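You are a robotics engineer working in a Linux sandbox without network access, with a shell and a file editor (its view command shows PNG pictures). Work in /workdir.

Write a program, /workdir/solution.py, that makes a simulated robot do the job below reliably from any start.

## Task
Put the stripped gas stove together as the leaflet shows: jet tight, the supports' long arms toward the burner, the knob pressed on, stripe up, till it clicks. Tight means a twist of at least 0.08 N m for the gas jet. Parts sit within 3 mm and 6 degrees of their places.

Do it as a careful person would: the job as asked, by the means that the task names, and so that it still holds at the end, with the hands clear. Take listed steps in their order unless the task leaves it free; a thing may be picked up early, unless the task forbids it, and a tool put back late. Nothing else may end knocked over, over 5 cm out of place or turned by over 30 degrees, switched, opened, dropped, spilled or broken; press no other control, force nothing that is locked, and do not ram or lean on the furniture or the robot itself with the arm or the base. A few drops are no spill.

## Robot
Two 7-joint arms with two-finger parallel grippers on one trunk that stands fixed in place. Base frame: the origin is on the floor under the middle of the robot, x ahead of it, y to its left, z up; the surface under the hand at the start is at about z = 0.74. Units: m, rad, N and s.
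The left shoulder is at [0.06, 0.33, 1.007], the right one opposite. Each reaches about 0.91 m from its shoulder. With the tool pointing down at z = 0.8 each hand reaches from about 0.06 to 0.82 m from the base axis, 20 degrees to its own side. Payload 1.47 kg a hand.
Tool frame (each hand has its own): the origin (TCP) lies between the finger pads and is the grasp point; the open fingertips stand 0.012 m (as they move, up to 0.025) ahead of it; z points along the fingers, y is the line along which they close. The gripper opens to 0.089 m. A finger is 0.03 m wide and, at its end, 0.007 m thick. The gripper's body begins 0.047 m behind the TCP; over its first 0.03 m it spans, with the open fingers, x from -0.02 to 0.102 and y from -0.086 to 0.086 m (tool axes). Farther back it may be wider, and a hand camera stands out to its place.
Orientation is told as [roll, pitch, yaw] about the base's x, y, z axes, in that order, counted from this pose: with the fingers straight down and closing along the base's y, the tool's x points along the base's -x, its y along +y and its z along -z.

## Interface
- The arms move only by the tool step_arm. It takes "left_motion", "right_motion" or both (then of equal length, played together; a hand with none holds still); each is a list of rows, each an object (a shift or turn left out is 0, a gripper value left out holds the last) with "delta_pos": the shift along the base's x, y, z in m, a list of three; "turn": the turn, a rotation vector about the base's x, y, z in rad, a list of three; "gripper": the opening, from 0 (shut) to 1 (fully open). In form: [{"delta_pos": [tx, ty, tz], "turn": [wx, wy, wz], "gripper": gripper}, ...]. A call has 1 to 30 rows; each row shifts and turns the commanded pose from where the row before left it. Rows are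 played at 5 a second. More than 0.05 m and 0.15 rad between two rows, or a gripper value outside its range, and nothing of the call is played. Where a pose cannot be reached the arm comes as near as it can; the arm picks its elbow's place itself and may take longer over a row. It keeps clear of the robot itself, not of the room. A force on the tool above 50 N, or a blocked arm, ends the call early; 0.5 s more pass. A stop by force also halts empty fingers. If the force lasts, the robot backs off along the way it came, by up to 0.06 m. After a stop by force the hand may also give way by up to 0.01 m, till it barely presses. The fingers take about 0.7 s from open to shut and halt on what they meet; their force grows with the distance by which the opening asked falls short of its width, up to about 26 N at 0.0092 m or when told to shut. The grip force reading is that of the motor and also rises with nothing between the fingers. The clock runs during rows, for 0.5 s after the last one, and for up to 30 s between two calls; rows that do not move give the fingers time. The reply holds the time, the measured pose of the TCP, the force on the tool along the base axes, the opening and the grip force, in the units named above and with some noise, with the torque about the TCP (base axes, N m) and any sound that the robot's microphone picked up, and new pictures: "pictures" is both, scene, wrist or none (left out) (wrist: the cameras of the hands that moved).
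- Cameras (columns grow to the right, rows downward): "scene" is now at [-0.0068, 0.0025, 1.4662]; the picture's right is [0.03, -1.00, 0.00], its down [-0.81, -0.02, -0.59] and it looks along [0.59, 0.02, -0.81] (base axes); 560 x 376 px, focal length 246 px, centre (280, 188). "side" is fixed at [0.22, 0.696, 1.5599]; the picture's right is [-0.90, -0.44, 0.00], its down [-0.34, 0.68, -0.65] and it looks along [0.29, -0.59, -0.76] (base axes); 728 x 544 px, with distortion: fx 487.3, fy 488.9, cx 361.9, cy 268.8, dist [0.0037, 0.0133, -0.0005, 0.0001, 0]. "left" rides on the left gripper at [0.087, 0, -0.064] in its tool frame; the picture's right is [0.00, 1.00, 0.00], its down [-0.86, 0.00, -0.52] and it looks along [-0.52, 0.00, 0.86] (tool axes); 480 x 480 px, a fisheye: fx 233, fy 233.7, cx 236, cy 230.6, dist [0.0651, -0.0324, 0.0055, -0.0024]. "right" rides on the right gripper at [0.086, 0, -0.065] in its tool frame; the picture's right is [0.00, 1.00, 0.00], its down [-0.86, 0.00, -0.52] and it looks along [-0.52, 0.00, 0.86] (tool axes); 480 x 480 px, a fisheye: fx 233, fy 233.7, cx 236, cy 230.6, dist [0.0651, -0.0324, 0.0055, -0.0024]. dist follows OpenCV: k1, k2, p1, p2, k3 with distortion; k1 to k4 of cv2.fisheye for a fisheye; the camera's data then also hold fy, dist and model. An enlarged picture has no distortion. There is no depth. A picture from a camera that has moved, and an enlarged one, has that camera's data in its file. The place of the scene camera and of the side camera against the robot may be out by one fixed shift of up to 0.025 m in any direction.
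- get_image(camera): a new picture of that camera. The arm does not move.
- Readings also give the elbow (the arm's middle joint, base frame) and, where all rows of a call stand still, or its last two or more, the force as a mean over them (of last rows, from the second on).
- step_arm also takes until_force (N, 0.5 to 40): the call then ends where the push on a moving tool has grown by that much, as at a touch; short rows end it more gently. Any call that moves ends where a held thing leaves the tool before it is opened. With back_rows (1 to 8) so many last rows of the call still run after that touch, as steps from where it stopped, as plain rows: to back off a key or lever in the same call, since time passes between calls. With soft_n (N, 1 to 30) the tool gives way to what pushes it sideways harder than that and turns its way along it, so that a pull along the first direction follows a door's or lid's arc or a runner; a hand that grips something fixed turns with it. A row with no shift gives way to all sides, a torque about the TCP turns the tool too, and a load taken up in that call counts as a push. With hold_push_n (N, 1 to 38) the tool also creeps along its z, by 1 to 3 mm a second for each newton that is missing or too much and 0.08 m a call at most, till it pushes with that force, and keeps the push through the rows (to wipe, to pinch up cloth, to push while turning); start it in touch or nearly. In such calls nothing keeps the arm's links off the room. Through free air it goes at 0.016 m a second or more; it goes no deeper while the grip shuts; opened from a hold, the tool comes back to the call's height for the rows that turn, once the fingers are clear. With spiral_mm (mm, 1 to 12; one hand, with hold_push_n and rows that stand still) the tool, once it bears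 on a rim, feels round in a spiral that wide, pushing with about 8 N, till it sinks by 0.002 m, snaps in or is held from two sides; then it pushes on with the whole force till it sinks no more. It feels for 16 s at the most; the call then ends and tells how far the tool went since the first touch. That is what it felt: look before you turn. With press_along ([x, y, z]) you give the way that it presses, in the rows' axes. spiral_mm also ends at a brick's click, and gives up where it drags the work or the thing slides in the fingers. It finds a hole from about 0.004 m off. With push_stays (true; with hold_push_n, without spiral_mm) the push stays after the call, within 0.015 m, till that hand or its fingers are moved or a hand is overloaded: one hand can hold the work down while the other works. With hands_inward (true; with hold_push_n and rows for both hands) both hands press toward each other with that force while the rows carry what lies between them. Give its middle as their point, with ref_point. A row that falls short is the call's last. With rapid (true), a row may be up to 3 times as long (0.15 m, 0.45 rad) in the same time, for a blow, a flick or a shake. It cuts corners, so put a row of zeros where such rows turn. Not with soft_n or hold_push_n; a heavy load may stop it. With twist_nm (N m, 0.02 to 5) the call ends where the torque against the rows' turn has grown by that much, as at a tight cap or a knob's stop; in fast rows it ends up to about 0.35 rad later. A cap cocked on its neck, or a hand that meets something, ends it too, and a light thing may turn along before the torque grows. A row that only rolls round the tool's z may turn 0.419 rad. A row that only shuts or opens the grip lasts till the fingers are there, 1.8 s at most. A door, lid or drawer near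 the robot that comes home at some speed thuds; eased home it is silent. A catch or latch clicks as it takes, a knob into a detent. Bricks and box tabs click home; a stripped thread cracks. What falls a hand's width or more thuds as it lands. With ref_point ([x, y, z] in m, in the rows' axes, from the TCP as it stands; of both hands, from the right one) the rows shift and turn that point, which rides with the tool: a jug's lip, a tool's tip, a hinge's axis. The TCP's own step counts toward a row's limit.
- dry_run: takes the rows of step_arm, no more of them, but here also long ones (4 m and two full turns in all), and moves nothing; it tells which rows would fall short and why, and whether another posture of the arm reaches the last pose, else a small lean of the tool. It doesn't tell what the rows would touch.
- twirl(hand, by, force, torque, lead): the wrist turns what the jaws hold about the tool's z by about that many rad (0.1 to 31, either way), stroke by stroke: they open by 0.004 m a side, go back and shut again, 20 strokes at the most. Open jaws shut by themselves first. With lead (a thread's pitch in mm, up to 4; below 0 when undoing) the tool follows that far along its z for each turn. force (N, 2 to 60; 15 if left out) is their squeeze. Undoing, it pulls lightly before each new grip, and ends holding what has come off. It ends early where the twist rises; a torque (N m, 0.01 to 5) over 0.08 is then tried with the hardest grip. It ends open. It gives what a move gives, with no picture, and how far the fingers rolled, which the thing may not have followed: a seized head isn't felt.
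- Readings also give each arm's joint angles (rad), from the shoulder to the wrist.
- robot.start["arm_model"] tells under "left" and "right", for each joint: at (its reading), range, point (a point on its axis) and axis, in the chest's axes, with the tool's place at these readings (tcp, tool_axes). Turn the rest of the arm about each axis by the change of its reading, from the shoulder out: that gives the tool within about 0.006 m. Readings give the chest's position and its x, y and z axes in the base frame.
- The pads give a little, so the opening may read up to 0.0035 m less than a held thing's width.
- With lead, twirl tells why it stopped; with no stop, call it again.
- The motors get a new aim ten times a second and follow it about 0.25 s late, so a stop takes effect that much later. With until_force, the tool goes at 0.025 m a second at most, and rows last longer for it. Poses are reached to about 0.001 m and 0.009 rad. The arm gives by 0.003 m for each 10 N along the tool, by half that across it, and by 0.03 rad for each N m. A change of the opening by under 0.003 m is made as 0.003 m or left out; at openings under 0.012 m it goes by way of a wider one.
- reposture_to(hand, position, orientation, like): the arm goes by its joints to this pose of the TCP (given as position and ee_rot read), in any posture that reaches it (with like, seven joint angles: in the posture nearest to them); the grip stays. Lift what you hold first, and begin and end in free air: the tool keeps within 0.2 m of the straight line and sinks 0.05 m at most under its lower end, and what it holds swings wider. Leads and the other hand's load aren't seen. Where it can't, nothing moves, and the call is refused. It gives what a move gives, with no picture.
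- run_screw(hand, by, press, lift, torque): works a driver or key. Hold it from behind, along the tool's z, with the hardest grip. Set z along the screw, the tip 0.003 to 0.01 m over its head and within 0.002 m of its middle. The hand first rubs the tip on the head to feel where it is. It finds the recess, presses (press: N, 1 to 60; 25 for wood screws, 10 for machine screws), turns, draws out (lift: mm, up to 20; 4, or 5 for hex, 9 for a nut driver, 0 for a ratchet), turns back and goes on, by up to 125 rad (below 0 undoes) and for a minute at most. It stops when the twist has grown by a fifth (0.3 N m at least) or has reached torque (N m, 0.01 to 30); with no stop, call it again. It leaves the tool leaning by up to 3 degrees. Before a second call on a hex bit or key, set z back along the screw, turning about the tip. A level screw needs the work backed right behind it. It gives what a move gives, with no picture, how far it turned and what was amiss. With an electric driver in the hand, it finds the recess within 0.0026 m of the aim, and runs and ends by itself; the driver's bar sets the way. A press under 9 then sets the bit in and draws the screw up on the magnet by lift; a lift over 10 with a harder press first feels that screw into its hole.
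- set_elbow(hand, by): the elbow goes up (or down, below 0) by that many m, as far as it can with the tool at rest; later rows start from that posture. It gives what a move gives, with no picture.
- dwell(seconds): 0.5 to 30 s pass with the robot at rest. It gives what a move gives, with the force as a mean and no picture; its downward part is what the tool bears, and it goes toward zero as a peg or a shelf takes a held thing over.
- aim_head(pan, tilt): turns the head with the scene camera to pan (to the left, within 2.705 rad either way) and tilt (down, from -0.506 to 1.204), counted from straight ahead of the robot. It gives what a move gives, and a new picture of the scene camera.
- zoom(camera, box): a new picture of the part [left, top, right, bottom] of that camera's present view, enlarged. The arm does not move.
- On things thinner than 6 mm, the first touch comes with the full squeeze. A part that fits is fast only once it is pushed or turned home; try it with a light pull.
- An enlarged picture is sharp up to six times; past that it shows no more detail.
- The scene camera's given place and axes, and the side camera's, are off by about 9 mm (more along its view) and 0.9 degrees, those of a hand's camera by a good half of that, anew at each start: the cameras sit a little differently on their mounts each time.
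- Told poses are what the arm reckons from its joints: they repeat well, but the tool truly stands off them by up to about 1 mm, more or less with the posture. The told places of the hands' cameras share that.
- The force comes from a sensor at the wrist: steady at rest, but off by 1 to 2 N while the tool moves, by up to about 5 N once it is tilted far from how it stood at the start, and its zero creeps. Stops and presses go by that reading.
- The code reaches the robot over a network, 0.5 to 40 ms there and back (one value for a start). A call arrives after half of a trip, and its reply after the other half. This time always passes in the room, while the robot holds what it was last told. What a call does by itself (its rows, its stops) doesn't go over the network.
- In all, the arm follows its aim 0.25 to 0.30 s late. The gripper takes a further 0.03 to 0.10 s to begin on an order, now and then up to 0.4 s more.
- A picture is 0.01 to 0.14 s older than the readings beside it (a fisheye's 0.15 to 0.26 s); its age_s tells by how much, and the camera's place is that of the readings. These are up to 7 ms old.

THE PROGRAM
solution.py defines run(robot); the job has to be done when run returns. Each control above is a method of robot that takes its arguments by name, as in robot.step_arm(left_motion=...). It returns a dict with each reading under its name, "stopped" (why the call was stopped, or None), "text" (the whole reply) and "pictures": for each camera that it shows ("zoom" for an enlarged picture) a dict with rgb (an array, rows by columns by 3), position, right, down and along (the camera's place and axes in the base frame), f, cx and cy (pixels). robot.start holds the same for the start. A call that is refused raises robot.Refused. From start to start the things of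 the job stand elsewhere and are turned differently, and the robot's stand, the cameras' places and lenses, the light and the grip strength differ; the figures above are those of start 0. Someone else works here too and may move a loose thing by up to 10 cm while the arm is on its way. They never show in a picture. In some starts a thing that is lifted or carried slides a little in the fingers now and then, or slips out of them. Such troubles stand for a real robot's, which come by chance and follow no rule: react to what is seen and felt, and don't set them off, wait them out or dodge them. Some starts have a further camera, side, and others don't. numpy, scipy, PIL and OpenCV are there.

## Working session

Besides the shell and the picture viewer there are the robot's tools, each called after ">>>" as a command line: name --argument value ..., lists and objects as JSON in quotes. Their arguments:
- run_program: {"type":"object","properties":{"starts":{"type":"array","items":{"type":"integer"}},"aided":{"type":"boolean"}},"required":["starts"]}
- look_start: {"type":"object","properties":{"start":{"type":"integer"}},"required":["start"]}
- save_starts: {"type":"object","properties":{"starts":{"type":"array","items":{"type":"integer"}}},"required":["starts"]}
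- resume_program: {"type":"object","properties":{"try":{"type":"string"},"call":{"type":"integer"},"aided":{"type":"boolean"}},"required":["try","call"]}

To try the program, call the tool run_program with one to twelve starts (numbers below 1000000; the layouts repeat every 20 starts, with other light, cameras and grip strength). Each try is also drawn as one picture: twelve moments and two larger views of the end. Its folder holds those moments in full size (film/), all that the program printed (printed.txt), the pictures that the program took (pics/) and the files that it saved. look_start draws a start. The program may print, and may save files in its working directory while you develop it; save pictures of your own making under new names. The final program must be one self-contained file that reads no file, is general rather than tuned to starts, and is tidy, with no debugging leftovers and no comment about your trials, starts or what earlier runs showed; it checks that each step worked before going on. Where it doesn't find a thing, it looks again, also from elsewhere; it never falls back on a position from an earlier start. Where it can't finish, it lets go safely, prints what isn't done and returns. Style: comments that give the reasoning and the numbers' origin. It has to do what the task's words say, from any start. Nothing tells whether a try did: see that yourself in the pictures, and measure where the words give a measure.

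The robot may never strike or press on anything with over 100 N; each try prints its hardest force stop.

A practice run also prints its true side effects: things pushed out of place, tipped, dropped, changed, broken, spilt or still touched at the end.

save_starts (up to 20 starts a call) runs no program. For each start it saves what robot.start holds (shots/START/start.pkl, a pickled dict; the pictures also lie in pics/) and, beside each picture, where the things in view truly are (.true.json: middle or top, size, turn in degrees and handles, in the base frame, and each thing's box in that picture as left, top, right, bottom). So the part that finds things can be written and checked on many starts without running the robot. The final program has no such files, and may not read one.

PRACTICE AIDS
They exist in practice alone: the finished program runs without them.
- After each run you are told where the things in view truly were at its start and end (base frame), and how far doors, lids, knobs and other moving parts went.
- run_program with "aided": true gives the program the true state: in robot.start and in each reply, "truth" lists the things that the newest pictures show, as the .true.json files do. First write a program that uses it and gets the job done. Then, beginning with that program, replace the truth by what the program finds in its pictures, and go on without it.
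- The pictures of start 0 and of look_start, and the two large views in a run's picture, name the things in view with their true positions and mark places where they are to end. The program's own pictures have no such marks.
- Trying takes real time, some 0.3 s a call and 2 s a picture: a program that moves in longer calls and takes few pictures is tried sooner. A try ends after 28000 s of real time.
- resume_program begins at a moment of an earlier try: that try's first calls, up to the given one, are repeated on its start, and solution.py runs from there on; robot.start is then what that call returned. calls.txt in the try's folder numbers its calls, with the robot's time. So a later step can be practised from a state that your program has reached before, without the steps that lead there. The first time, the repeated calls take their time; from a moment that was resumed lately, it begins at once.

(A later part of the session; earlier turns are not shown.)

View /workdir/view/m618.png

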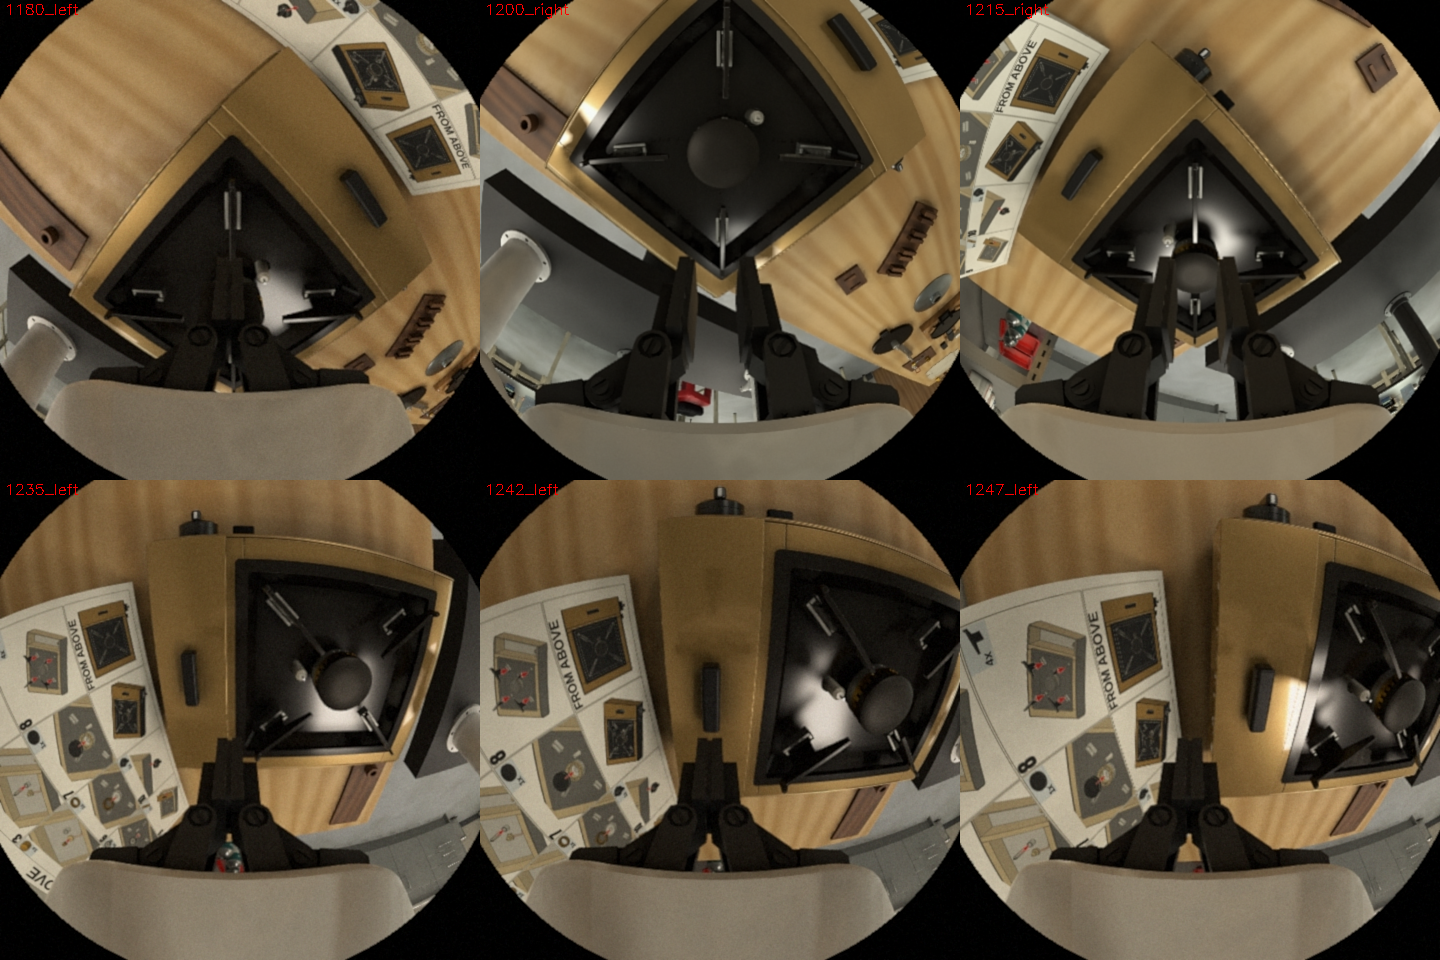

